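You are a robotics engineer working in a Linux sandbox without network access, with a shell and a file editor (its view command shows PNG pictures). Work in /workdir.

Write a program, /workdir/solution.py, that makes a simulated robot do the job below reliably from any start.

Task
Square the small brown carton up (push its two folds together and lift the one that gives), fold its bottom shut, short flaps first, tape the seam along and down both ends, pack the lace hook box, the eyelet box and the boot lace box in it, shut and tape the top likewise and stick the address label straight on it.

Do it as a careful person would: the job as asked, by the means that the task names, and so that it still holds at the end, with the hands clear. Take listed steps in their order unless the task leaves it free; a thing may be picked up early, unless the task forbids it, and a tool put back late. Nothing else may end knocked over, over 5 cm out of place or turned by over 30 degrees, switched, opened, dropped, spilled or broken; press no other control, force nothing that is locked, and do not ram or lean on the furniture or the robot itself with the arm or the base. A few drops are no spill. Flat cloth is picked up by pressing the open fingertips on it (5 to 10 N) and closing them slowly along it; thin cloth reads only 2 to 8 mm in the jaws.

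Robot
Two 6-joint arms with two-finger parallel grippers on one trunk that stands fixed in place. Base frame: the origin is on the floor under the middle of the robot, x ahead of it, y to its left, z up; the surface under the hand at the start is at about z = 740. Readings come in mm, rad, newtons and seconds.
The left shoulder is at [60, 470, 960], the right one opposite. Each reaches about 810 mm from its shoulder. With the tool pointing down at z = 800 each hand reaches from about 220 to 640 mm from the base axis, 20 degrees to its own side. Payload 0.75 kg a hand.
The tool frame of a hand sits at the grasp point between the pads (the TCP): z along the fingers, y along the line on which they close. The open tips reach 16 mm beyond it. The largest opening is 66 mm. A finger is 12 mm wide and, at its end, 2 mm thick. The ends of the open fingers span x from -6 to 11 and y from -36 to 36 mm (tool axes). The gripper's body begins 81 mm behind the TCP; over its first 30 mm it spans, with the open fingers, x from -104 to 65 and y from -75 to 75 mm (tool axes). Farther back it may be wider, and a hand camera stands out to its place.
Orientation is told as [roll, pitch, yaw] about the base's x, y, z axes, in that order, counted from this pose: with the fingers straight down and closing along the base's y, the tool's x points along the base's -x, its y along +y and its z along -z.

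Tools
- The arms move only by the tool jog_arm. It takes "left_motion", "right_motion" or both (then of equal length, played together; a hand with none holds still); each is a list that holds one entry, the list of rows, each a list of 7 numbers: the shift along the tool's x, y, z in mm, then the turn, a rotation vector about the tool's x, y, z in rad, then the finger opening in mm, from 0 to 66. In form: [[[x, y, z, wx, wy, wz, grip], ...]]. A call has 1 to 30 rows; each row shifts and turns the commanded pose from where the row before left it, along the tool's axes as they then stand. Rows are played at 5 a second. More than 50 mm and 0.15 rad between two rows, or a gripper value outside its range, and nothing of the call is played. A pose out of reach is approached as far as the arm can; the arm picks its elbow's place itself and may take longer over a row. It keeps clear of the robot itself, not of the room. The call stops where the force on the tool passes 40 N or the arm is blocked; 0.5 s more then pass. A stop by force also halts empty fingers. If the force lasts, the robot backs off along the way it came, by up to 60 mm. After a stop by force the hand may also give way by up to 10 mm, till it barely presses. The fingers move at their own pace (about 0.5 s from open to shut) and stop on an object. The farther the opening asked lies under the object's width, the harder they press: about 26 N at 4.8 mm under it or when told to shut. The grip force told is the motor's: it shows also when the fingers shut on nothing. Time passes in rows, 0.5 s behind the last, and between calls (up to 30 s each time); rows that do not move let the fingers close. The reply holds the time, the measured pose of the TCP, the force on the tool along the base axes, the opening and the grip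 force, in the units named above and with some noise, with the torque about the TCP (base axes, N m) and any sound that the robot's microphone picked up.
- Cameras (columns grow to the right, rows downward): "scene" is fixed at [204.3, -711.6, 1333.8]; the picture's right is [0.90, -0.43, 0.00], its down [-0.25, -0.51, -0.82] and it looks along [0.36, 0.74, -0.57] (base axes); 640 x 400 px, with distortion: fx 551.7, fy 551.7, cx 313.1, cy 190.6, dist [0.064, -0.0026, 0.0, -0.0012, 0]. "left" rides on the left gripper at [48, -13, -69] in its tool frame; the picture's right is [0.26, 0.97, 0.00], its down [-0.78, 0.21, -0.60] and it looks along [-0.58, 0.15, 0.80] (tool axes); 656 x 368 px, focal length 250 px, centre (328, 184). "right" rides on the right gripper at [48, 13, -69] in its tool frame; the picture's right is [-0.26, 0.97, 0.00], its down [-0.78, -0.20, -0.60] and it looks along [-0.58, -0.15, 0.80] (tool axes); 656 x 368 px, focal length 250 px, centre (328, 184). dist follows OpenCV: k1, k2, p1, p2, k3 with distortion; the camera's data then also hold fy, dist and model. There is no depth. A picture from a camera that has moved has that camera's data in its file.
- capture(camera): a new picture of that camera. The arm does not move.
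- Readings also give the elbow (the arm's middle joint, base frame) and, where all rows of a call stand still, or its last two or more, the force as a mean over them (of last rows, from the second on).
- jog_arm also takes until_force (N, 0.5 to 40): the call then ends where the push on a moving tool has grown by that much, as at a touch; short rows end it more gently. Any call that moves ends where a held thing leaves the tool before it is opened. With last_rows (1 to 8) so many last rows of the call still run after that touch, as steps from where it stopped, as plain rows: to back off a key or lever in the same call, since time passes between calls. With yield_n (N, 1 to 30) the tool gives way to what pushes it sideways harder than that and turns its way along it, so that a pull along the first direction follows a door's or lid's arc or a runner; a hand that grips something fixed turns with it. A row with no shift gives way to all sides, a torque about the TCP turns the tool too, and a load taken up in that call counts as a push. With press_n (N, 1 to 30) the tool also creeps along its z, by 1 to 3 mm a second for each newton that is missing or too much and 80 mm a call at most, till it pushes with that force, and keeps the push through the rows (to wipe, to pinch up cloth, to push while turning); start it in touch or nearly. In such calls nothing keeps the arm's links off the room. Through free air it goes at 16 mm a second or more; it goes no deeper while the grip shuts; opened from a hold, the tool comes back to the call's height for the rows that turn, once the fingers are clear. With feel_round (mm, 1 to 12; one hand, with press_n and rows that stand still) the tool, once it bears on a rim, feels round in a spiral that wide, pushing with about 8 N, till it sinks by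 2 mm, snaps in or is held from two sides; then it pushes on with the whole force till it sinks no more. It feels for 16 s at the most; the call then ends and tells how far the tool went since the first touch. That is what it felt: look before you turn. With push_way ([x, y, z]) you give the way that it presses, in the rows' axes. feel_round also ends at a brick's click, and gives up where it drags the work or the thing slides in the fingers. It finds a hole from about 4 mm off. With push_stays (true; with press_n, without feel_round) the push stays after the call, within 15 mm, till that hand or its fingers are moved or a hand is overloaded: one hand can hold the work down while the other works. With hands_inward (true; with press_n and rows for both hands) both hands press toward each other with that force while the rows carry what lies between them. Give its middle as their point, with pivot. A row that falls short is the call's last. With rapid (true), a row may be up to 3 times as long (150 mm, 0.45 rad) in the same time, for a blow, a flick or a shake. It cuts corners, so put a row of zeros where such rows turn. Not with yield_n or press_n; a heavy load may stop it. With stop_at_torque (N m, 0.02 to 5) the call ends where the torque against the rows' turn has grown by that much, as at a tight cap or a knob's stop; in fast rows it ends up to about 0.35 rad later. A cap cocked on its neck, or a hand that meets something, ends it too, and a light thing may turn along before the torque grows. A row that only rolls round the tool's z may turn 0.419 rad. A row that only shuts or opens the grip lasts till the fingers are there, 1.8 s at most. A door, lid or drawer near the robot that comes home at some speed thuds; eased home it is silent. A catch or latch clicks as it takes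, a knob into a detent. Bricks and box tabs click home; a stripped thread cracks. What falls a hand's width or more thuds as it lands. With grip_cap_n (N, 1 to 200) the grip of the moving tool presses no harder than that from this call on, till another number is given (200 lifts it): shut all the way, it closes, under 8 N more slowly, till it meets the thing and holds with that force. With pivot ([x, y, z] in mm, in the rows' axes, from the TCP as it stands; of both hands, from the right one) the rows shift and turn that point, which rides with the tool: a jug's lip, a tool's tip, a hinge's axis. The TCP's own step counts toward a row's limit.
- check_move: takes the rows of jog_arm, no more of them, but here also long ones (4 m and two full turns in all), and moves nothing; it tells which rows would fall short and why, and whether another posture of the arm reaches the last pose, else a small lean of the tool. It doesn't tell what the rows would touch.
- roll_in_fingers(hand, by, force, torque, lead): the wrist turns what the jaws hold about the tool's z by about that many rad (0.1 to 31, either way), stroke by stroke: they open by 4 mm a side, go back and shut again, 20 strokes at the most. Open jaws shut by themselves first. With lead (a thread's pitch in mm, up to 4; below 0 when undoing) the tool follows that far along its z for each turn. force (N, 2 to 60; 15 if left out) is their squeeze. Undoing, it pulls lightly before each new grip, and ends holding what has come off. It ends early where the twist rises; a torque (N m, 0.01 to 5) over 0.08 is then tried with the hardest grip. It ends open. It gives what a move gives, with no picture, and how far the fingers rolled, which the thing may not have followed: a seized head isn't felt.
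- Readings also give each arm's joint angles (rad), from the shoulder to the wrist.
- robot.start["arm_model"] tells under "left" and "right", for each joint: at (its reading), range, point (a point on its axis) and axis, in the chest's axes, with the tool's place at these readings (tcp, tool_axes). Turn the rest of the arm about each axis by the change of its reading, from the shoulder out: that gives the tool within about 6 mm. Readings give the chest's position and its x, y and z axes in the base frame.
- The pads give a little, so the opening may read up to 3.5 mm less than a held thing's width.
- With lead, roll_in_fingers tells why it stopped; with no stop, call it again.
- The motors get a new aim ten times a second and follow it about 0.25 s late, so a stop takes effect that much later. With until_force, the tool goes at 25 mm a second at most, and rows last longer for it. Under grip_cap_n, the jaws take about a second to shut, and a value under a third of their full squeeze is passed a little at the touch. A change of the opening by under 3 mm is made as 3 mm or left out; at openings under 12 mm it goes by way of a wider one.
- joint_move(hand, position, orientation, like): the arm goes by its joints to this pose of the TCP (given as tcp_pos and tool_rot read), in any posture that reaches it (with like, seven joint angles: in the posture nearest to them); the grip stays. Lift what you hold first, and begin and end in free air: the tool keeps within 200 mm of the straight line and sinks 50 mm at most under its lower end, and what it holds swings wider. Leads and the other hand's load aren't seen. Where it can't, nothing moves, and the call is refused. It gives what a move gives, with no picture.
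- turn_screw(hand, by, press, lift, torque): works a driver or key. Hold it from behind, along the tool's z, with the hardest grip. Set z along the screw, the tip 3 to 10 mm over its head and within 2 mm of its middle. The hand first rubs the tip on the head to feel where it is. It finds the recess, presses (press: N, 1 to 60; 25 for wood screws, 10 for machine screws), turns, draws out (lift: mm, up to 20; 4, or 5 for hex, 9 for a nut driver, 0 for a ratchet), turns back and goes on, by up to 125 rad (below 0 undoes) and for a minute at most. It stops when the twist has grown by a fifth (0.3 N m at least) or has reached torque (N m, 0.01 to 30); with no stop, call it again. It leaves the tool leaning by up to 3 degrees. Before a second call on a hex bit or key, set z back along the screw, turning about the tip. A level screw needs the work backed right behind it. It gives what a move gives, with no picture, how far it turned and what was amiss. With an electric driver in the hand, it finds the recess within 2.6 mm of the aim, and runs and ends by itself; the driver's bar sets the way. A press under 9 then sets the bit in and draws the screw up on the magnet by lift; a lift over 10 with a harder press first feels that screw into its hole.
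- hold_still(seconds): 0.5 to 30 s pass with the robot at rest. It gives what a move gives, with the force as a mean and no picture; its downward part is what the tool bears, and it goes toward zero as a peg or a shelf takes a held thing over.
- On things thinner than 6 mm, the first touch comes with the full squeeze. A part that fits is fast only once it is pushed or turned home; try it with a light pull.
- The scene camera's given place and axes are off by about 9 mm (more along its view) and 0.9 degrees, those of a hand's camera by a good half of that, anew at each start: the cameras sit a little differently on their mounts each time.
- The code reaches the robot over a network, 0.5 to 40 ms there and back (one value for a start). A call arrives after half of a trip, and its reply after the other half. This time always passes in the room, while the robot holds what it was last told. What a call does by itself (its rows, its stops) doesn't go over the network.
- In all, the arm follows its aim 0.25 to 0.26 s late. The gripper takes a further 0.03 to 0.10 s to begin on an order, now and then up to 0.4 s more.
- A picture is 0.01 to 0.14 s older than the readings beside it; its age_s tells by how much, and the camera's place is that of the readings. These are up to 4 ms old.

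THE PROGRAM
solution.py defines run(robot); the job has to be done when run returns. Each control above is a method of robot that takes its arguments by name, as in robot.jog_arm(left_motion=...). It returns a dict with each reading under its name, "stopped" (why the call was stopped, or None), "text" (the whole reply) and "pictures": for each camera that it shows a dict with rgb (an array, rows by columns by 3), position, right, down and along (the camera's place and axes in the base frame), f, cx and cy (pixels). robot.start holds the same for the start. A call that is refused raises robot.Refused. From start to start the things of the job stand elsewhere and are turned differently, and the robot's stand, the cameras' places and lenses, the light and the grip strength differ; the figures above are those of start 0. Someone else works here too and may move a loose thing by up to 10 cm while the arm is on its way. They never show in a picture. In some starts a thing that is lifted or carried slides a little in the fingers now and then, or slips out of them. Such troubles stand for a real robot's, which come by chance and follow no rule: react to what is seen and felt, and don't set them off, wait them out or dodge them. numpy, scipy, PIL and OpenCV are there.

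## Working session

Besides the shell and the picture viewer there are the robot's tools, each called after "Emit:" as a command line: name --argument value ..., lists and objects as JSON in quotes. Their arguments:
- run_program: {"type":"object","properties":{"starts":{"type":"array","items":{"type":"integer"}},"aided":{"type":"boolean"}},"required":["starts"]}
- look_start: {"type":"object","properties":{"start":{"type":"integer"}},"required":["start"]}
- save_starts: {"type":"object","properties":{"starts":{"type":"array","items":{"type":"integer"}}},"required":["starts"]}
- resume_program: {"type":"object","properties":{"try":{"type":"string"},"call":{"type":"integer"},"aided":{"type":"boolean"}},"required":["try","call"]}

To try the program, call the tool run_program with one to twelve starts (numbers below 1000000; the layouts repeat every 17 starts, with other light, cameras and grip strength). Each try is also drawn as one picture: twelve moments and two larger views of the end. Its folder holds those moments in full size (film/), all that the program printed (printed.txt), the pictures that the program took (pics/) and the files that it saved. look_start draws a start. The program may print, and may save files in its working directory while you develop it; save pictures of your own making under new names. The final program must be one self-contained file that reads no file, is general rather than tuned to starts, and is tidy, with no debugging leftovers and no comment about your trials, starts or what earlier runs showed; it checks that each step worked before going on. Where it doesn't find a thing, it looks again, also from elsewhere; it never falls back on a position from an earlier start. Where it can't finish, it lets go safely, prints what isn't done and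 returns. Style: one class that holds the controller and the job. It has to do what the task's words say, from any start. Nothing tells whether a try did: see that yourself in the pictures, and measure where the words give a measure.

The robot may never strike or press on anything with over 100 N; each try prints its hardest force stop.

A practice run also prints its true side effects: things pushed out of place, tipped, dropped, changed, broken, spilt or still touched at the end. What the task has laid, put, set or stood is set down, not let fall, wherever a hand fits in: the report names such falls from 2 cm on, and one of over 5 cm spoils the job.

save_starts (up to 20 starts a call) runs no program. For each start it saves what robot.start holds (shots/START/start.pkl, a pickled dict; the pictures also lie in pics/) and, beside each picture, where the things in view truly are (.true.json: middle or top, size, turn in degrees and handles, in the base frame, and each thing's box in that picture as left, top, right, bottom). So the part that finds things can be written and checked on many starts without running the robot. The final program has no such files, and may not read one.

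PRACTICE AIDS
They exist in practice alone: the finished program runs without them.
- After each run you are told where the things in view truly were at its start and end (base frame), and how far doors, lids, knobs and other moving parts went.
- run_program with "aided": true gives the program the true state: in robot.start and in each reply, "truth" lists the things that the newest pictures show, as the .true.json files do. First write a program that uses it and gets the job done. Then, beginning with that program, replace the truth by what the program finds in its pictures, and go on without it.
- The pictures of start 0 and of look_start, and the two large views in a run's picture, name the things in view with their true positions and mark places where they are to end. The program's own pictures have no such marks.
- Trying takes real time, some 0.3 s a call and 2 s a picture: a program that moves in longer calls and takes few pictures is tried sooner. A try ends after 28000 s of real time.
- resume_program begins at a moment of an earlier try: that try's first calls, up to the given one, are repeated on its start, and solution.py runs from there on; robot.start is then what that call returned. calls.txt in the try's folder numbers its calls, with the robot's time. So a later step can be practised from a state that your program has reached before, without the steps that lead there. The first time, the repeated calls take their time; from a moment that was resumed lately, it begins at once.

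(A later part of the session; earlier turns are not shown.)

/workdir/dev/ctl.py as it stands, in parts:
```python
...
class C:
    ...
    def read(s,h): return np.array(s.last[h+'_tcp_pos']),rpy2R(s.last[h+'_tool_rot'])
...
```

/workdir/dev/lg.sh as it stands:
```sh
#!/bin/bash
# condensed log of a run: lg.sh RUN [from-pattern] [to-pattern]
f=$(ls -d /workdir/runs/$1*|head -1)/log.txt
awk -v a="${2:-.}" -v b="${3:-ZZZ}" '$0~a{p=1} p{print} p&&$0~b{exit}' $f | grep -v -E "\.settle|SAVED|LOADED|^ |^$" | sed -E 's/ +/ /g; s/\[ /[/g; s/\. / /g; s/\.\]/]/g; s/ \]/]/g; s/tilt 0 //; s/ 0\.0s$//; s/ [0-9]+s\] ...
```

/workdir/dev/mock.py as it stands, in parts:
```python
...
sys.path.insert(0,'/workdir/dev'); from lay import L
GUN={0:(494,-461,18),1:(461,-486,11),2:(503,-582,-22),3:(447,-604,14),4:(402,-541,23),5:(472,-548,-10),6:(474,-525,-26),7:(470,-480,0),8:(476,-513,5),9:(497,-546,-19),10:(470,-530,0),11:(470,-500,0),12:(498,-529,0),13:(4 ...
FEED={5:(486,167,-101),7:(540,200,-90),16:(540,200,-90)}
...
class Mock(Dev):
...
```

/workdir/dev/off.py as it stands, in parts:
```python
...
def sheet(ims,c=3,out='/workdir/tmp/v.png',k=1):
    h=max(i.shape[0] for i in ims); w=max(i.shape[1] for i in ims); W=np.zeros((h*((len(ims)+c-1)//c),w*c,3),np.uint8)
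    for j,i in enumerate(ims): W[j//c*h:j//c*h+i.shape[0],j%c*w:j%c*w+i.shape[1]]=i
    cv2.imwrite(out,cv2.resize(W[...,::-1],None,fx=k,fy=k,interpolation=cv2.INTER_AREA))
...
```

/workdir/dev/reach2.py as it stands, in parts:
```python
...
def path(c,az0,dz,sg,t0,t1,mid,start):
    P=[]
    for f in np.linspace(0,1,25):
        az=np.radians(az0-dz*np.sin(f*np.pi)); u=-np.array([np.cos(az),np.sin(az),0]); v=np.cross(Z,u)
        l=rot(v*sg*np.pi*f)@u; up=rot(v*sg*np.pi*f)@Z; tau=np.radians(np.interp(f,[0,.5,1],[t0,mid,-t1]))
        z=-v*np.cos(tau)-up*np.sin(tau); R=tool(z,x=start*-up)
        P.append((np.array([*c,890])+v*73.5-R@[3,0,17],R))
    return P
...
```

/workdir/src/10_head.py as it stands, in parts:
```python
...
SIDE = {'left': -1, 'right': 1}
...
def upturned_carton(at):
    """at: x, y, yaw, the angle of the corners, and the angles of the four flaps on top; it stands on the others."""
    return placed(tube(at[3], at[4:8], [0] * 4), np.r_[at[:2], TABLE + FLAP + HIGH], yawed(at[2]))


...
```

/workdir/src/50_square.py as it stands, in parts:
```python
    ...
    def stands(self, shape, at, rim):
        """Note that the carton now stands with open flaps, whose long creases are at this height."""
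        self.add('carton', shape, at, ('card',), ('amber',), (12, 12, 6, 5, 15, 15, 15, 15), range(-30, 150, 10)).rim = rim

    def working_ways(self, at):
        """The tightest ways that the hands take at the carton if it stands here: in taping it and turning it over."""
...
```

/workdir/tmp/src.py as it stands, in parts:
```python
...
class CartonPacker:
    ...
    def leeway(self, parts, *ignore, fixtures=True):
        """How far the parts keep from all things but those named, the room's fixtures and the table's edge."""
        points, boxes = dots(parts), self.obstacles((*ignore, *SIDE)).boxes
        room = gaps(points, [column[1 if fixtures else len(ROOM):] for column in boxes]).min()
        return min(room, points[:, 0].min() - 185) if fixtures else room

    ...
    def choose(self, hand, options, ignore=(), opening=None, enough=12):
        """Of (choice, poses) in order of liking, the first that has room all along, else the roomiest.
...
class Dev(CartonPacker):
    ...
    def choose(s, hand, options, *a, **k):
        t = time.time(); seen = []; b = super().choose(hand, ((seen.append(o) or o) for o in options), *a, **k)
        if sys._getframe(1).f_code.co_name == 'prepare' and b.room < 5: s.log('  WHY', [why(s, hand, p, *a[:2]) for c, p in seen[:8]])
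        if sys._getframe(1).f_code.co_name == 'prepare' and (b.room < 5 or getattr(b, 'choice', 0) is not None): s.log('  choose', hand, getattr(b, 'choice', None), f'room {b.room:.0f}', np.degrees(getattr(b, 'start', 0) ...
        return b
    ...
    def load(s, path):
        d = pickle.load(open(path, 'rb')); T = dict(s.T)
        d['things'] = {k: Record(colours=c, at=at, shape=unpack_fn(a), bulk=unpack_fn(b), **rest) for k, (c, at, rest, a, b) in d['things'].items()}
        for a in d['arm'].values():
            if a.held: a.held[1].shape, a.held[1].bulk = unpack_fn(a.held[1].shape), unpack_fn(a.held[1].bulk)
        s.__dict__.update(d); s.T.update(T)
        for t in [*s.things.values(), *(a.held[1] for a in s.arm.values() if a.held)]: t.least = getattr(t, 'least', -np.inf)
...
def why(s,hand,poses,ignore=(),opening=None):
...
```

```bash
cd /workdir; W=250 dev/lg.sh 088_start34 "start_tape" "TROUBLE" | sed -E 's/L tip\[[^]]*\] m\[[^]]*\] F\[[^]]*\] //; s/axle.*\] TRUE.*//; s/tilt 90 //; s/(start|finish)_tape|roll_on_wall|touch_wall//' | grep -v -E "set_down|return_gun|fingers"; python3 dev/t11.py 088_start12 | head -40
```

```text
[313] .:1412 R tip[450.9 -64.6 866.6] m[-0.5 2.4 -2.9] F[18 15 3] w21.7 g33.2 ROLLER[127.6 6.5 -49.6] turned[0.4 0.9 -0.2] axle[0.4 -0.9] 
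[315] .:1397 R tip[434.7 -82.2 868.6] m[1.8 -0.3 0.7] F[21 17 0] w22.3 g32.6 ROLLER[117.5 3.6 -46.7] turned[-0.2 1 3.5] 
[316] .:1397 R tip[430.9 -86.8 873.5] m[1 -2.4 5.9] F[-11 -6 -10] w22.6 g33.0 ROLLER[118.1 2 -40.7] turned[0.2 0.8 5.2] axle[-0.9 -1] 
[317] .:1397 R tip[427.8 -87.2 873.5] m[1 -0.3 6.2] F[-9 -5 -11] w22.6 g32.8 ROLLER[116.5 3.2 -41.6] turned[1.4 1 5.1] 
[318] .:1397 R tip[426 -88.2 874.3] m[2.3 1.2 7.2] F[-5 -1 -10] w22.6 g33.4 ROLLER[115.8 3.9 -41.5] turned[1.8 1.1 5] 
[319] !! jog_arm [heard: rip] [0 2 22.7] [-10 -5.4 -12.1]
[319] .:1397 R tip[420.2 -94.2 870.8] m[-0.5 -2.4 3.9] F[-10 -5 -12] w22.6 g32.8 ROLLER[117.1 1.3 -44.5] turned[-0 0.7 5.8] 
[320] .:1405 R tip[414.9 -98.5 870] m[-2.8 -4.2 3.2] F[-11 -5 -14] w22.9 g32.9 ROLLER[114.8 -3.3 -46.2] turned[-3.1 0.5 5.9] 
[321] !! jog_arm [heard: rip] [0.2 1.3 22.6] [-13.6 -8 -17.1]
[321] .:1397 R tip[410.7 -99.9 904.3] m[-6.9 -5.6 1.5] F[-14 -8 -17] w23.2 g33.3 ROLLER[115.3 -9 -12.2] turned[-1.5 -0.1 6.7] 
[322] .:1416 R tip[444.9 -74.4 906.7] m[0.6 -1.7 1.2] F[19 15 5] w21.7 g32.4 ROLLER[134.9 -9.9 -10.7] turned[-2 0.5 0.4] axle[-1.6 0.1] 
[323] .:1416 R tip[444.8 -75.7 938.3] m[0.5 -3 3.8] F[-18 -14 -18] w21.7 g32.6 ROLLER[135 -11.2 20.4] turned[-1.1 0.4 0.9] axle[-2.4 -0.1] 
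[324] .:1416 R tip[414.5 -96.7 935.7] m[-1.4 -1.1 1.2] F[15 12 5] w21.7 g33.4 ROLLER[99.1 -6.9 18.5] turned[-1.8 0.5 0.8] axle[-1.8 0.1] 
[325] !! jog_arm [heard: rip] [-0.3 0.6 22.9] [9.3 7.7 12.3]
[325] .:1416 R tip[412.4 -98.6 927.7] m[-3.6 -3 1.2] F[9 8 12] w21.7 g33.5 ROLLER[96.3 -7 10.5] turned[-1.6 0.5 0.8] axle[-1.8 0.1] 
[326] .:1423 R tip[412.3 -98.7 927.7] m[-3.7 -3.1 1.2] F[8 8 12] w21.7 g32.2 ROLLER[96.3 -7 10.5] turned[-1.6 0.5 0.8] axle[-1.8 0.1] 
[327] .:1423 R tip[412.3 -98.8 927.7] m[-3.7 -3.1 1.2] F[6 6 11] w21.7 g33.3 ROLLER[96.3 -6.6 10.5] turned[-1.9 0.7 0.8] axle[-1.4 -0.1] 
[328] .:1423 R tip[412.1 -98.8 927.7] m[-3.9 -3.1 1.2] F[6 6 10] w21.7 g33.1 ROLLER[94.7 -7.1 10.4] turned[-1.2 0.5 0.4] axle[-2 -0.2] 
[329] .:1423 R tip[412.1 -98.9 927.7] m[-3.9 -3.2 1.2] F[5 5 9] w21.7 g33.0 ROLLER[94.7 -7.1 10.4] turned[-1.2 0.5 0.4] axle[-2 -0.2] 
[330] .:1424 R tip[412.1 -98.9 927.6] m[-3.9 -3.3 1.1] F[5 5 7] w21.7 g33.1 ROLLER[94.7 -7.5 10.4] turned[-1 0.3 0.4] 
[331] !! jog_arm [heard: rip, rip, rip] [-2.4 -0.2 24.3] [7.4 4.4 10.1]
[331] .:1427 R tip[333.7 -166 922.8] m[-2.9 -6.3 -3.7] F[7 4 10] w22.0 g33.2 ROLLER[-1.7 -6 10.6] turned[-0.5 0.6 2.2] axle[-2.9 0] 
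[332] !! jog_arm [heard: rip, rip] [-0.7 0.3 24.8] [5 6.4 8]
[332] .:1427 R tip[277 -209.2 915.3] m[-6.8 -6.7 -11.2] F[5 6 8] w22.3 g32.8 ROLLER[-69.8 -3.1 9.7] turned[-0.9 0.6 3.7] axle[-2.9 0] 
[333] .:1428 R tip[278.9 -206 930.2] m[-1.7 -0.9 -0.3] F[6 2 2] w21.7 g32.8 ROLLER[-74.7 1.9 19.1] turned[0.2 1.2 0.8] axle[-2.5 -1] 
[334] .:1428 R tip[257.2 -222.7 931.2] m[-1.3 0.2 2.7] F[6 3 3] w21.7 g33.3 ROLLER[-103.1 1.4 20] turned[-0.6 0.9 0.6] 
[335] !! jog_arm [heard: rip] [-1.6 0 24.6] [3.2 -2.8 9.9]
[335] .:1428 R tip[266.2 -213 915.1] m[7.7 10 20.6] F[3 -3 10] w22.0 g32.9 ROLLER[-83.5 2.7 9.6] turned[0.4 1 2.7] 
[336] !! jog_arm [heard: rip] [-0.5 0.5 24.2] [3.6 -4.2 4.5]
[336] .:1397 R tip[277.5 -210.8 915.1] m[8.6 3.7 14.2] F[4 -4 4] w22.0 g33.0 ROLLER[-73.8 -1.5 10.5] turned[0.6 1.4 2.8] axle[-2.3 -0] 
[337] .:1405 R tip[283 -205.2 924.5] m[8 4.3 14.9] F[7 2 2] w21.7 g33.0 ROLLER[-70.5 -2.2 13.2] turned[-0.3 1.3 0.6] axle[-1.5 1] 
[338] !! jog_arm [heard: rip] [-1.1 0.4 24.7] [4.8 -4.7 7.7]
[338] .:1397 R tip[291.4 -199.2 913.2] m[16.4 10.3 33.6] F[5 -5 8] w22.0 g33.1 ROLLER[-55.6 -3.4 10.1] turned[0.9 1.2 3] axle[-1.9 1] 
[339] !! jog_arm [heard: rip] [-0.3 0.7 24.4] [-7.2 -8.1 0.3]
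[339] .:1434 R tip[296.3 -194.9 909.4] m[18.8 12.6 33.5] F[-7 -8 0] w22.6 g33.2 ROLLER[-41.6 -3 9.5] turned[0.7 1 5.3] 
[340] .:1434 R tip[301 -188.7 913] m[22.1 17.8 40] F[-9 -3 3] w22.6 g32.9 ROLLER[-32 -0.6 9.4] turned[0.6 1.1 5.1] 
[341] !! jog_arm [heard: rip] [-1.6 1 24.5] [-7.6 -7.6 6.8]
[341] .:1434 R tip[306.9 -180.7 914.6] m[27.1 25 44.6] F[-8 -8 7] w22.6 g33.5 ROLLER[-21.4 -1.8 9.7] turned[-1 0.6 5.5] 
[342] !! jog_arm [heard: rip] [-1.3 4.6 23.4] [5.9 5.2 13]
[342] .:1435 R tip[264.2 -208.9 900.2] m[11.1 18.4 30.7] F[6 5 13] w24.8 g32.8 ROLLER[-60.6 -13.7 13.1] turned[-11.4 -3.2 9.3] 
[343] .:1435 R tip[254 -228.9 959.9] m[1 -1.6 0.4] F[-4 -2 -13] w21.7 g33.1 ROLLER[-109.5 -21.2 43.8] turned[-2.9 -3 -0.2] axle[-3.6 4] 
[344] .:1436 ROLLER[-109.5 -21.2 44.8] turned[-2.8 -3.1 -0.2] axle[-3.6 4] 
[346] !! jog_arm [heard: snap] [2.3 -3 -6.6] [-0.5 1.9 2.6]
[348] !! jog_arm ["right hand out of reach, approached as far as the arm can: row 2 (row 2: the arm cant take that pose from this posture; short by 15.0 mm and 0.105 rad)"] [0.9 -4.1 -5.4] [0.7 -0.4 2.4]
[372] measure carton [64, 65, 66] from [352.2 -147.2 38.9 85.7 90 90 90 90] to [339.1 -152.3 42.6 89.6 90 83.5 90 90] sup 0.75 sh 0.98 TRUE [341.9 -153.2 861] -138.0 W 87.7 {leftB: 94, frontB: 90, backB: 90, rightB: 93}
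[372] TROUBLE tape1 the tape does not run along the seam and down both ends in one piece @shut_and_tape
== 088_start12
308 [125.9  15.7 -48.1] p 73.9 tw 0.8 w 21.7 tau6 0.09 sense -1.0 F6 -0.8 ff 0 0 
309 [122.7  12.5 -49. ] p 74.6 tw 0.5 w 21.7 tau6 0.13 sense 0.4 F6 -1.2 ff 0 0 
310 [115.9  11.6 -50.1] p 73.7 tw 4.6 w 22.1 tau6 0.43 sense 1.0 F6 -4.0 ff -4 -0 rip 
311 [114.4  12.8 -47.1] p 74.1 tw 7.0 w 23.0 tau6 0.87 sense 1.0 F6 -8.1 ff -7 -0 
312 [113.9  12.1 -14.9] p 75.0 tw 7.0 w 23.0 tau6 0.62 sense 1.0 F6 -5.7 ff -7 -0 rip 
313 [118.6  15.9 -13.9] p 74.0 tw 1.2 w 21.7 tau6 0.03 sense -1.0 F6 -0.2 ff 0 0 rip 
314 [116.2  16.9  14.9] p 73.0 tw 1.2 w 21.7 tau6 0.05 sense 1.0 F6 -3.7 ff 0 0 
315 [83.6 17.1 16. ] p 66.6 tw 1.6 w 21.7 tau6 0.07 sense -1.0 F6 -2.8 ff 0 0 
316 [79.2 16.9 10.9] p 66.9 tw 0.9 w 21.7 tau6 0.40 sense -1.0 F6 -15.6 ff 0 -13 
322 [-10.2  11.2  10.2] p 51.5 tw 5.6 w 22.4 tau6 0.33 sense -1.0 F6 -7.4 ff 0 -13 snap 
323 [-84.8  10.2  10.5] p 42.1 tw 5.9 w 22.4 tau6 0.30 sense -1.0 F6 -5.0 ff 0 -13 
324 [-86.2  14.6  25. ] p 40.5 tw 1.9 w 21.7 tau6 0.06 sense -1.0 F6 -0.9 ff 0 0 
325 [-114.2   11.3   19.6] p 39.9 tw 1.2 w 21.7 tau6 -0.13 sense -1.0 F6 1.8 ff 0 0 
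326 [-118.5    6.   -16.9] p 41.0 tw -0.0 w 21.7 tau6 -0.17 sense -1.0 F6 2.1 ff 0 0 
327 [-117.5    9.2  -21.4] p 42.0 tw -4.5 w 22.7 tau6 -0.22 sense -1.0 F6 2.8 ff 4 0 
328 [-117.    11.8  -22.1] p 41.8 tw -4.7 w 22.7 tau6 -0.47 sense -1.0 F6 6.0 ff 5 0 
329 [-117.5   11.7  -22. ] p 41.9 tw -5.8 w 23.0 tau6 -0.51 sense -1.0 F6 6.7 ff 6 0 
330 [-117.7   13.5  -20. ] p 41.1 tw -6.2 w 23.3 tau6 -0.77 sense -1.0 F6 10.2 ff 7 0 
331 [-116.1   11.9  -18.3] p 39.7 tw -5.7 w 23.3 tau6 -0.70 sense -1.0 F6 9.6 ff 8 0 
332 [-116.8   16.   -13.4] p 38.2 tw -6.1 w 23.3 tau6 -0.72 sense -1.0 F6 10.1 ff 10 0 
333 [-117.2   19.1   -8.3] p 36.7 tw -6.4 w 23.3 tau6 -0.67 sense -1.0 F6 9.7 ff 11 0 
334 [-116.2   19.2   -7.5] p 36.2 tw -6.6 w 23.3 tau6 -0.73 sense -1.0 F6 10.9 ff 12 0 
335 [-106.7   20.3   13.1] p 31.4 tw -6.2 w 22.7 tau6 -0.36 sense -1.0 F6 3.9 ff 13 0 
```

```bash
cd /workdir; ls runs/088_start34/film; python3 - <<'E'
import pickle
S=pickle.load(open('/workdir/runs/088_start34/shots.pkl','rb'))
print([(i,s['n'],s['cam'][0],s['stage']) for i,s in enumerate(S) if s['stage'] in('tape1','tape2','label')])
E
ls runs/088_start34/pics | sed -n 1,8p; cat dev/sheet.py
```

```text
00_0s.png
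01_68s.png
02_218s.png
03_405s.png
04_618s.png
05_787s.png
06_1004s.png
07_1235s.png
08_1402s.png
09_1511s.png
10_1673s.png
11_1791s.png
[(59, 282, 'r', 'tape1'), (60, 284, 's', 'tape1'), (61, 300, 'r', 'tape1'), (62, 301, 's', 'tape1'), (63, 305, 'r', 'tape1'), (64, 367, 'r', 'tape1'), (65, 370, 'l', 'tape1'), (66, 372, 's', 'tape1'), (67, 386, 'r', 'tape1'), (68, 389, 'l', 'tape1'), (69, 391, 's', 'tape1'), (70, 393, 'r', 'tape1'), (71, 396, 'l', 'tape1'), (72, 398, 's', 'tape1'), (73, 400, 'r', 'tape1'), (74, 402, 's', 'tape1'), (75, 409, 'r', 'tape1'), (76, 474, 'r', 'tape1'), (77, 477, 'l', 'tape1'), (78, 479, 's', 'tape1'), (118, 804, 'r', 'tape2'), (119, 806, 's', 'tape2'), (120, 822, 'r', 'tape2'), (121, 823, 's', 'tape2'), (122, 827, 'r', 'tape2'), (123, 890, 'r', 'tape2'), (124, 893, 'l', 'tape2'), (125, 895, 's', 'tape2'), (126, 898, 'l', 'label'), (127, 965, 'r', 'label'), (128, 967, 's', 'label')]
000_left.json
000_left.png
000_right.json
000_right.png
000_scene.json
000_scene.png
001_scene.json
001_scene.png
import sys,glob
from PIL import Image, ImageDraw
def sheet(files,out,cols=3,scale=1.0,crop=None):
    ims=[Image.open(f).convert('RGB') for f in files]
    if crop: ims=[im.crop(crop) for im in ims]
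    ims=[im.resize((int(im.width*scale),int(im.height*scale)),Image.LANCZOS) for im in ims]
    w=max(i.width for i in ims);h=max(i.height for i in ims)
    rows=(len(ims)+cols-1)//cols
    W=Image.new('RGB',(w*min(cols,len(ims)),h*rows))
    for j,(im,f) in enumerate(zip(ims,files)):
        d=ImageDraw.Draw(im); t=f.split('/')[-1]; d.rectangle([0,0,7*len(t),12],fill=(0,0,0)); d.text((2,0),t,fill=(255,255,0))
        W.paste(im,((j%cols)*w,(j//cols)*h))
    W.save(out)
if __name__=='__main__':
    import argparse
    a=argparse.ArgumentParser(); a.add_argument('files',nargs='+'); a.add_argument('-c',type=int,default=3); a.add_argument('-s',type=float,default=1.0); a.add_argument('-o',default='/workdir/tmp/v.png'); a.add_argument('--crop',type=int,nargs=4)
    a=a.parse_args(); sheet(a.files,a.o,a.c,a.s,a.crop)
```

```bash
cd /workdir; P=runs/088_start34/pics; python3 dev/sheet.py $P/077_*.png $P/078_*.png $P/124_*.png $P/125_*.png -c 2 -s 1.15
```

```text
Traceback (most recent call last):
  File "/workdir/dev/sheet.py", line 17, in <module>
    a=a.parse_args(); sheet(a.files,a.o,a.c,a.s,a.crop)
                      ~~~~~^^^^^^^^^^^^^^^^^^^^^^^^^^^^
  File "/workdir/dev/sheet.py", line 4, in sheet
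    ims=[Image.open(f).convert('RGB') for f in files]
         ~~~~~~~~~~^^^
FileNotFoundError: [Errno 2] No such file or directory: 'runs/088_start34/pics/078_*.png'
```

View /workdir/tmp/v.png

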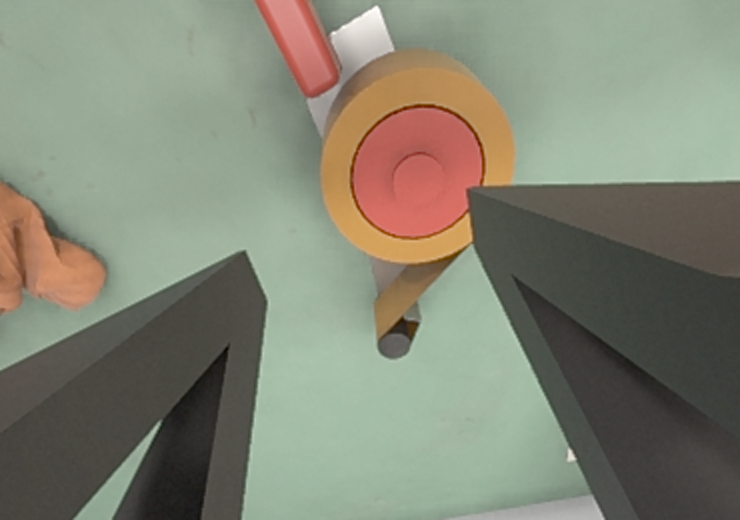

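```bash
cd /workdir; P=runs/088_start34/pics; ls $P | grep png | tail -5; ls $P | wc -l; ls $P | grep png | sed -n 58,70p
```

```text
877_right.png
941_right.png
944_left.png
946_scene.png
949_left.png
264
281_left.png
285_right.png
287_scene.png
290_right.png
312_right.png
315_left.png
317_scene.png
320_right.png
322_scene.png
339_right.png
340_scene.png
344_right.png
409_right.png
```

```bash
cd /workdir; cat > dev/pic.py <<'E'
import sys,glob,os
sys.path.insert(0,'/workdir/dev'); from sheet import sheet
# pic.py RUN cols scale idx...   (idx as in the log's measure lists)
d=glob.glob('/workdir/runs/'+sys.argv[1]+'*')[0]
F=sorted([f for f in glob.glob(d+'/pics/*.png') if not os.path.basename(f).startswith('000_')],key=lambda f:int(os.path.basename(f).split('_')[0]))
sheet([F[int(i)] for i in sys.argv[4:]],'/workdir/tmp/v.png',int(sys.argv[2]),float(sys.argv[3]))
E
python3 dev/pic.py 088_start34 2 1.15 76 77 123 124
```

```text
(no output)
```

View /workdir/tmp/v.png

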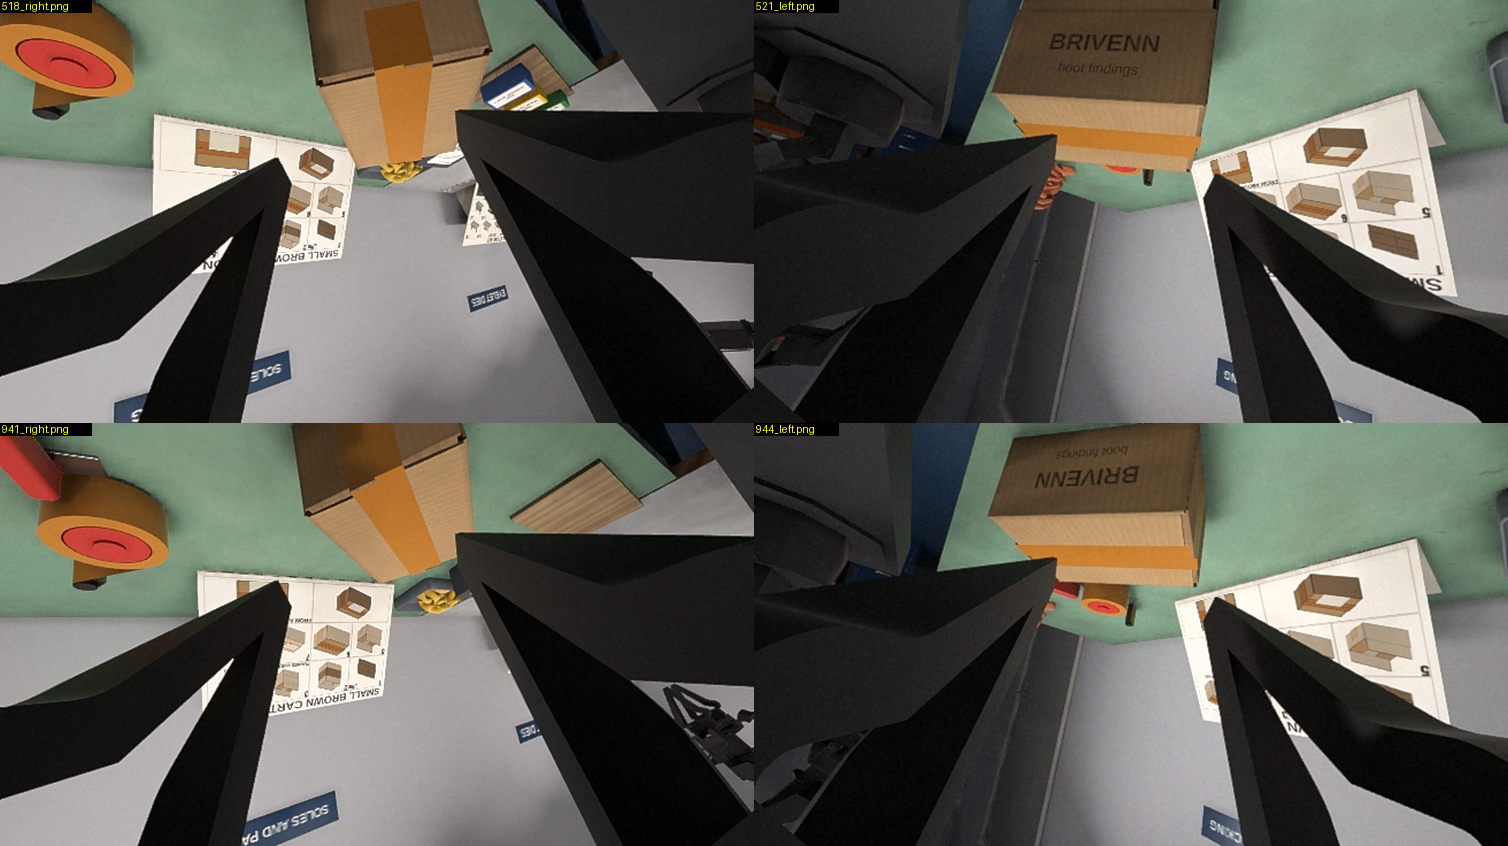

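```bash
cd /workdir; grep -h "align" runs/0[78]*/log.txt | head -8 | cut -c1-150; for d in runs/08[2-8]_start*; do grep -E "start_tape.*ROLLER" $d/log.txt | awk 'NR==1 || (NR>1 && $0 ~ /start_tape:14[01][0-9] / && 0)' | sed -E "s/.*(ROLLER.*axle\[[^]]*\]).*/$(basename $d) \1/"; done; cat dev/t11.py
```

```text
[298 634s]   align [3] [3.9] sup 0.31 [500.0, -104.0, 1062.0]
[305 643s]   align [5] [3.9] sup 0.46 [497.0, -100.0, 1063.0]
[301 639s]   align [5] [4.6] sup 0.31 [497.0, -99.0, 1063.0]
[301 639s]   align [1] [3.9] sup 0.40 [497.0, -99.0, 1062.0]
[300 626s]   align [1] [0.2] sup 0.08 [473.0, -547.0, 769.0]
082_start5 ROLLER[123.6  2.1 -55.3] turned[-1.8 0.5 -0.4] axle[3.1 -0.1]
084_start5 ROLLER[126.5  1.4 -44.7] turned[-2.3 0.4 -0.2] axle[3.5 -0.1]
085_start1 ROLLER[129  -0.2 -35.9] turned[-1.8 -2  0.6] axle[2 2]
085_start8 ROLLER[129.5  3.8 -43.8] turned[0.9 0.8 -0.1] axle[-0.1 -0.8]
087_start1 ROLLER[130.7 -11.1 -45.5] turned[-0.5 -2.7 0.8] axle[0.1 2.9]
088_start12 ROLLER[125.9 15.7 -48.1] turned[-0.1 4  0.8] axle[1.4 -4 ]
088_start34 ROLLER[127.6  6.5 -49.6] turned[0.4 0.9 -0.2] axle[0.4 -0.9]
import sys,re,pickle,glob,numpy as np
sys.path.insert(0,'/workdir/dev')
src=''.join(open(f).read() for f in sorted(glob.glob('/workdir/src/[1-8]*.py'))); exec(src)
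np.set_printoptions(precision=1,suppress=True,linewidth=200)
for r in sys.argv[1:]:
    d=sorted(glob.glob('/workdir/runs/'+r+'*'))[0]; tr=pickle.load(open(d+'/trace.pkl','rb')); sh=pickle.load(open(d+'/shots.pkl','rb'))
    off=sh[-1]['off']['right']; T={t['n']:t for t in tr if t['h']=='right'}; heard=''; print('==',r); last=None
    for line in open(d+'/log.txt'):
        if 'heard' in line: heard+=re.search(r'heard: ([a-z, ]*)',line).group(1)+' '
        m=re.search(r'^\[(\d+) .*ROLLER\[([^]]*)\] turned\[([^]]*)\]',line)
        if not m: continue
        n=int(m.group(1)); ro=np.array(m.group(2).split(),float); tu=np.array(m.group(3).split(),float)
        if n in T and abs(ro[1])<30 and abs(ro[0])<135:
            t=T[n]; q=t['q']+off; G=forward('right',q)[1]@GUN_GRASP[1].T; p=np.degrees(np.arctan2(-G[2,0],G[2,1]))
            tip=(GUN_ROLLER-GUN_GRIP)@GUN_GRASP[1]; loads=[((GUN_ROLL-GUN_GRIP)@GUN_GRASP[1],GUN_WEIGHT*Z)]
            e=t['cmd']-t['q']-give('right',q,t['sense'],loads); L=chain('right',q); J=jacobian('right',q,L.tcp+L.axes@tip)[:3]
            W=1/(FRICTION*STIFFNESS); F=np.linalg.lstsq((J.T/1000)*W[:,None],e*STIFFNESS*W,rcond=None)[0]
            u=unit(G[:,0]*[1,1,0]) if p<75 else unit(G[:,1]*[1,1,0]); w=re.findall(r' w([\d.]+)',line)[-1]
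            arm=L.axes@tip; lev=np.cross(arm,u if ro[2]<0 else Z)@L.hinges[5]/1000
            print(n,ro,f'p {p-tu[2]:.1f} tw {tu[2]:.1f} w {w} tau6 {14*e[5]:.2f} sense {t["sense"][5]:.1f} F6 {14*e[5]/lev:.1f} ff {t["push"]@u:.0f} {t["push"][2]:.0f}',heard)
        heard=''
```

```bash
cd /workdir; grep -l "align" runs/0[78]*/log.txt; ls runs/07[6-9]*/pics runs/080*/pics | grep -E "png|runs" | grep -v ^000 | tr '\n' ' ' | cut -c1-900
```

```text
runs/074_start5/log.txt
runs/075_start5/log.txt
runs/076_start5/log.txt
runs/077_start5/log.txt
runs/078_start5/log.txt
runs/076_start5/pics: 316_right.png 318_scene.png 333_right.png 334_scene.png 339_right.png 348_right.png runs/077_start5/pics: 340_right.png 350_right.png 357_scene.png 359_scene.png 361_scene.png 363_scene.png 365_scene.png 367_scene.png 369_scene.png 371_scene.png 373_scene.png 375_scene.png 377_scene.png 379_scene.png 381_scene.png 383_scene.png 385_scene.png 387_scene.png 389_scene.png 391_scene.png 393_scene.png 395_scene.png 397_scene.png 399_scene.png 401_scene.png runs/078_start5/pics: 342_right.png 349_right.png runs/079_start5/pics: 342_right.png runs/080_start5/pics: 359_scene.png 361_scene.png 363_scene.png 365_scene.png 367_scene.png 369_scene.png 371_scene.png 373_scene.png 
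```

```bash
cd /workdir; python3 dev/sheet.py runs/076_start5/pics/339_right.png runs/076_start5/pics/348_right.png runs/077_start5/pics/350_right.png runs/077_start5/pics/359_scene.png -c 2 -s 1.1
```

```text
(no output)
```

View /workdir/tmp/v.png

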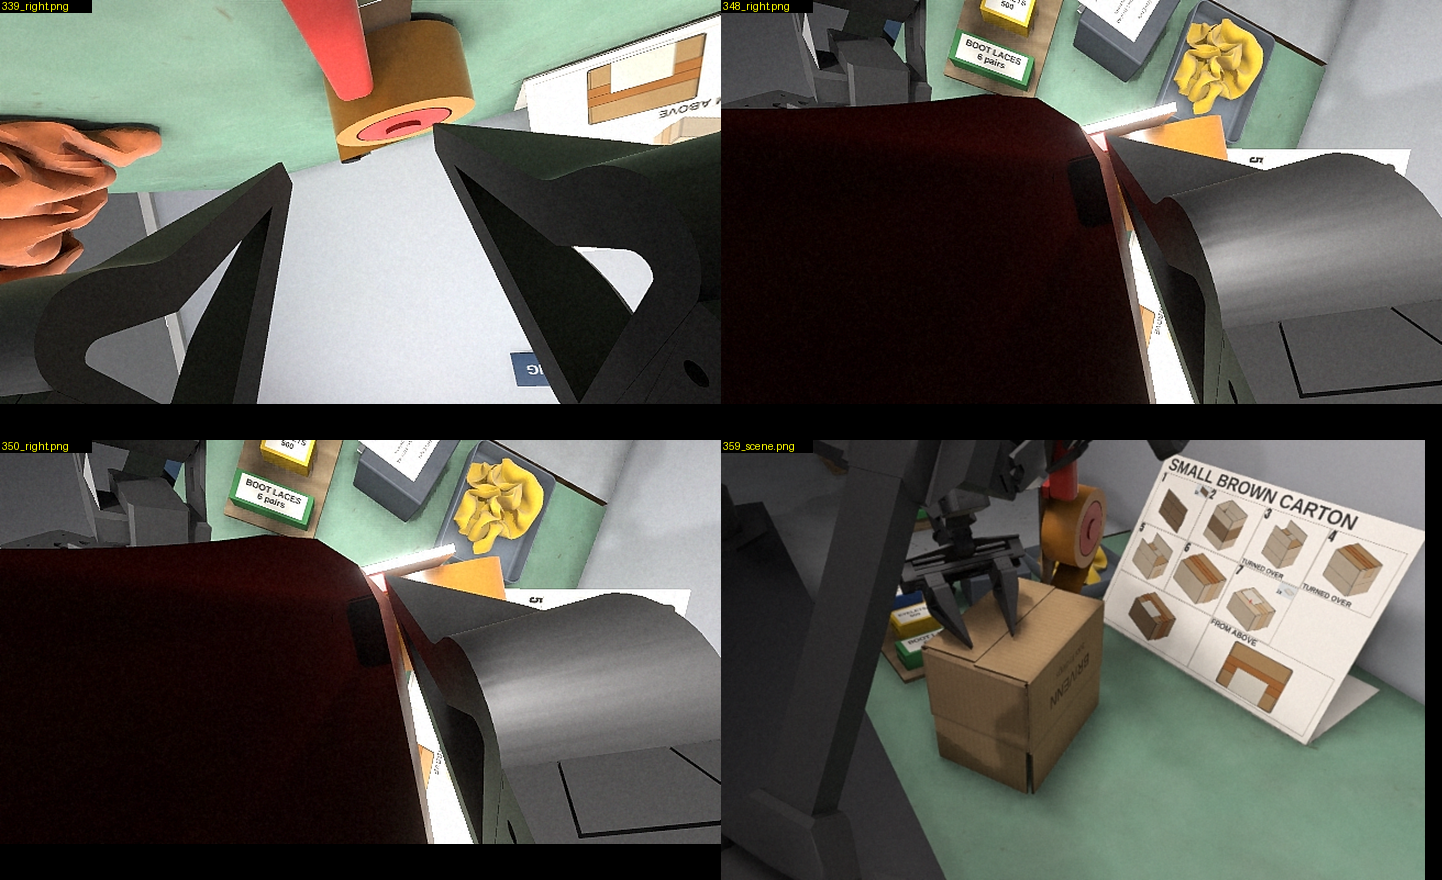

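```bash
cd /workdir; python3 dev/pic.py 088_start27 2 1.0 29 30 26 52; cat dev/t7.py | head -30
```

```text
exec(open('/workdir/dev/off.py').read())
for run in sys.argv[1:]:
    s,V=load_run('/workdir/runs/'+run); V=V[-6:]; s.stands(upturned_carton,V[-1].shot['things']['carton'],911); c=s.things['carton']
    st=[(-LONG-CARD,-u,-level(c.at[2])) for u in (45,28,10)]+[(a,CARD,Z) for a in (-90,-45,0,45,90)]+[(LONG+CARD,-u,level(c.at[2])) for u in (3,15,28,45)]
    for v in V:
        out=[]
        for along,up,n in st:
            lens=s.lens(v); P=np.array([s.by_carton(along,a,up) for a in (-52,-44,-8,8,44,52)]); px=s.project(v,lens,P).T[::-1]
            b=map_coordinates(v.bright,px,order=1); y=map_coordinates(cv2.blur(v.chroma[...,0]-v.chroma[...,1],(3,3)),px,order=1)
            out.append('     ' if unit(lens[0]-P[2])@n<.25 else '  .  ' if b.min()<30 else '%5.2f'%(y[2:4].min()-np.median(y[[0,1,4,5]])))
        print(run[:3],v.camera[0],' '.join(out))
```

View /workdir/tmp/v.png

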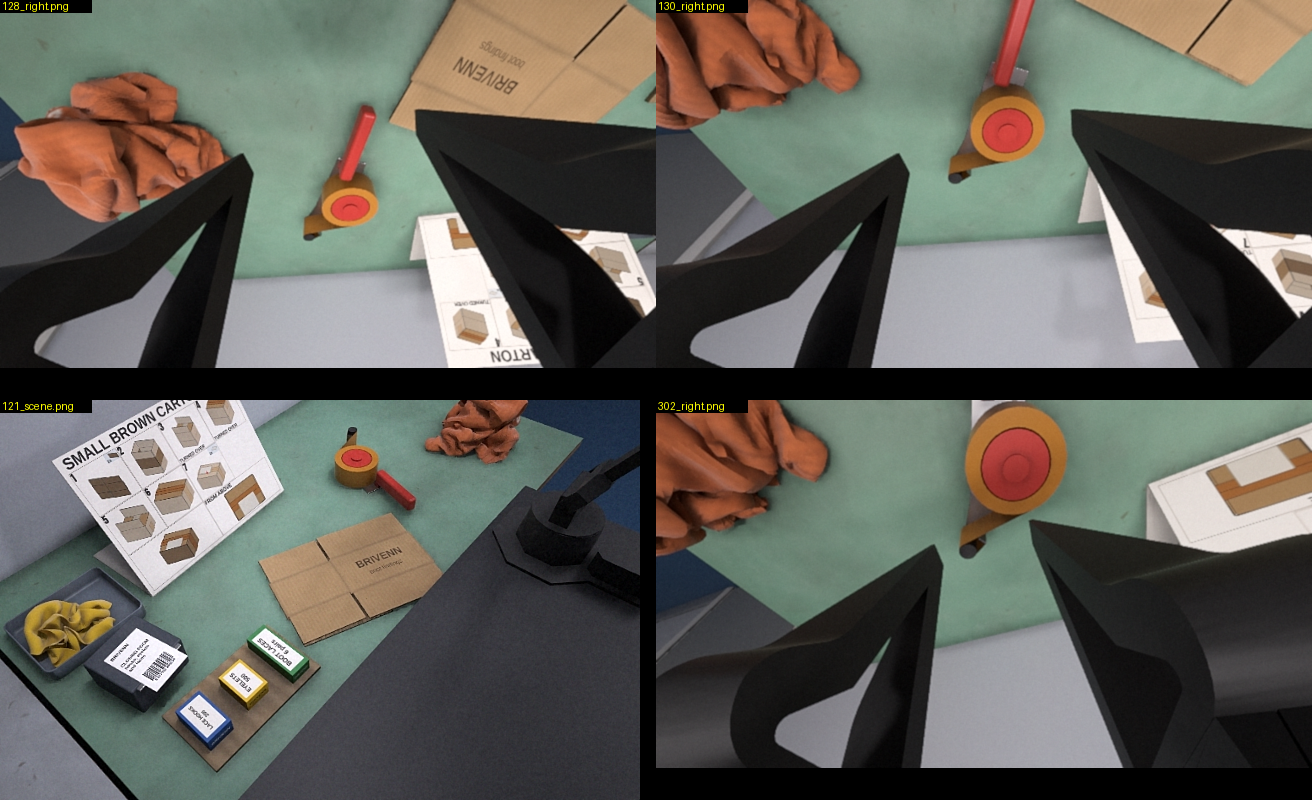

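```bash
cd /workdir; sed -i 's/10:(470,-530,0),11:(470,-500,0)/10:(513,-496,-18),11:(448,-430,0)/' dev/mock.py; cat > dev/t13.py <<'E'
exec(open('/workdir/dev/mock.py').read())
for L_ in map(int,sys.argv[1:]):
  s=Mock(L_); print('layout',L_,{k:t.at[:3].round() for k,t in s.things.items() if k in('board','tape gun','label')})
  ig=('carton',*SIDE)
  for yaw in (35,):
    print(' yaw',yaw,'cols x 330..390; lee/tape/hold/startR,L/turnR,L (same place)')
    for y in range(-260,-119,20):
        row=[]
        for x in (330,350,370,390):
            at=np.r_[x,y,yaw,90,0,0,0,0]; s.stands(upturned_carton,at,911); W=s.working_ways(at)
            f=lambda h,o,w: max(-99,s.choose(h,[(None,w)],ig,o,99).room)
            row.append('%3.0f/%3.0f/%3.0f/%3.0f,%3.0f/%3.0f,%3.0f'%(s.leeway(upturned_carton(at),'carton'),f(*W[0]),f(*W[1]),f(*W[2][:2],W[2][2][:4]),f(*W[3][:2],W[3][2][:4]),f(*W[2]),f(*W[3])))
        print(' y%4d'%y,' | '.join(row))
    at=np.r_[369,-180,yaw,90,0,0,0,0]; s.stands(upturned_carton,at,911); print('  why',[why(s,h,w,ig,o) for h,o,w in s.working_ways(at)])
E
python3 dev/t13.py 11 16 4
```

```text
layout 11 {'board': array([374., 202.,  -4.]), 'label': array([523., 220.,   0.]), 'tape gun': array([ 448., -430.,    0.])}
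 yaw 35 cols x 330..390; lee/tape/hold/startR,L/turnR,L (same place)
 y-260  21/-99/-99/-49,  5/-49,  5 |  41/-99/-99/-49, 11/-49, 11 |  55/-99/-99/-49, 19/-49, 19 |  44/ 12/-99/-49, 33/-49, 19
 y-240  23/-99/-99/-48,  5/-48,  5 |  43/-99/-99/-48, 11/-48, 11 |  61/ -4/-99/-48, 19/-48, 19 |  57/  9/-99/-48, 33/-48, 19
 y-220  20/-99/  2/-46,  5/-46,  5 |  40/-99/-99/-46, 11/-46, 11 |  60/ -2/-99/-46, 19/-46, 19 |  73/ 11/-99/-36, 33/-36, 19
 y-200  21/-99/ 26/-46,  5/-46,  5 |  41/ -4/ 23/-46, 11/-46, 11 |  60/  5/  6/-46, 19/-46, 19 |  81/ 14/-99/-36, 33/-36, 19
 y-180  23/-99/ 15/-46,  5/-46,  5 |  43/  7/ 17/-46, 11/-46, 11 |  61/ 16/ 20/-46, 19/-46, 19 |  83/ -2/ 22/-36, 33/-36, 19
 y-160  20/ 18/  5/-28,  5/-28,  5 |  40/ 22/  7/-28, 11/-28, 11 |  60/  9/ 10/-28, 19/-28, 19 |  80/-99/ 11/-28, 33/-28, 19
 y-140  21/ 34/ -4/ -8,  5/ -8,  5 |  41/ 18/ -2/ -8, 11/ -8, 11 |  60/-99/  1/ -8, 19/ -8, 19 |  81/-99/  2/ -8, 33/ -8, 19
 y-120  23/ 24/-13/  7,  5/  7,  5 |  43/ -2/-10/  7, 11/  7, 11 |  61/-99/ -7/  7, 19/  7, 14 |  77/-99/ -7/  7, 33/  7, 14
  why ['self/s20@27/34', 'straight@5/7', 'tape gun#12/s30@3/40', 'base#1/s9@3/19']
layout 16 {'board': array([385.,  16.,  13.]), 'label': array([515., 200.,   0.]), 'tape gun': array([ 452., -581.,  -11.])}
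 yaw 35 cols x 330..390; lee/tape/hold/startR,L/turnR,L (same place)
 y-260  21/-99/-99/  7,  5/  7,  5 |  32/-99/-99/  7, 11/  7, 11 |  39/-99/-99/  7, 19/  7, 19 |  44/ 12/-99/  7, 33/  7, 12
 y-240  10/-99/-99/  7,  5/  7,  5 |  12/-99/-99/  7, 11/  7, 11 |  17/ -4/-99/  7, 19/  7, 19 |  24/  9/-99/  7, 33/  7,  8
 y-220  -4/-99/  2/  7,  5/  7,  5 |  -4/-99/-99/  7, 11/  7, 11 |  -0/ -2/-99/  7, 19/  7, 19 |   5/ 11/-99/  7, 33/  7, 11
 y-200 -11/-99/ 26/  7,  5/  7,  5 |  -8/ -4/ 23/  7, 11/  7, 11 |  -4/  5/  6/  7, 19/  7, 19 |  -4/ 14/-99/  7, 33/  7, 11
 y-180 -12/-99/ 15/  7,  5/  7,  5 | -12/  7/ 17/  7, 11/  7, 11 | -12/ 16/ 20/  7, 19/  7, 16 | -12/ -2/ 22/  7, 33/  7, 10
 y-160 -12/ 18/  5/  7,  5/  7,  5 | -12/ 22/  7/  7, 11/  7, 11 |  -9/  9/ 10/  7, 19/  7, 14 |  -8/-99/ 11/  7, 33/  7, 10
 y-140  -6/ 34/ -4/  7,  5/  7,  5 | -11/ 18/ -2/  7, 11/  7, 11 | -12/-99/  1/  7, 19/  7, 12 |  -7/-99/  2/  7, 33/  7,  9
 y-120  -9/ 24/-13/  7,  5/  7,  5 |  -7/ -2/-10/  7, 11/  7, 11 |  -4/-99/ -7/  7, 19/  7, 11 |  -4/-99/ -7/  7, 33/  7, -1
  why ['self/s20@27/34', 'straight@5/7', 'table#0/s29@3/40', 'board#8/s25@18/19']
layout 4 {'board': array([307.,  98.,  -7.]), 'label': array([465., 110., -15.]), 'tape gun': array([ 402., -541.,   23.])}
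 yaw 35 cols x 330..390; lee/tape/hold/startR,L/turnR,L (same place)
 y-260  21/-99/-99/-30,  5/-30,  5 |  41/-99/-99/-13, 11/-13, 11 |  60/-99/-99/ -4, 19/-12, 19 |  81/ 12/-99/-12, 33/-12, 19
 y-240  23/-99/-99/-20,  5/-20,  5 |  43/-99/-99/ -3, 11/ -3, 11 |  61/ -4/-99/  7, 19/  2, 19 |  83/  9/-99/  7, 33/  7, 19
 y-220  20/-99/  2/ -4,  5/ -4,  5 |  40/-99/-99/  7, 11/  7,  7 |  60/ -2/-99/  7, 19/  7,  5 |  80/ 11/-99/  7, 29/  7,  3
 y-200  21/-99/ 26/  7,  5/  7, -9 |  41/ -4/ 23/  7, 11/  7,-12 |  60/  5/  6/  7, 18/  7,-14 |  81/ 14/-99/  7, 17/  7,-17
 y-180  23/-99/ 15/  7,  5/  7,-17 |  40/  7/ 17/  7, 11/  7,-25 |  56/ 16/ 20/  7, 13/  7,-25 |  64/ -2/ 22/  7, 13/  7,-25
 y-160  16/ 18/  5/  7,  5/  7,-15 |  29/ 22/  7/  7, 11/  7,-25 |  41/  9/ 10/  7, 13/  7,-25 |  47/-99/ 11/  7, 13/  7,-25
 y-140  10/ 34/ -4/  7,  5/  7,-14 |  19/ 18/ -2/  7, 11/  7,-14 |  19/-99/  1/  7, 13/  7,-21 |  33/-99/  2/  7, 13/  7,-19
 y-120   2/ 24/-13/  7,  5/  7, -2 |   1/ -2/-10/  7, 11/  7,-11 |   9/-99/ -7/  7, 15/  7, -9 |  27/-99/ -7/  7, 13/  7, -9
  why ['self/s20@27/34', 'straight@5/7', 'table#0/s29@3/40', 'lace hook box#5/s25@18/19']
```

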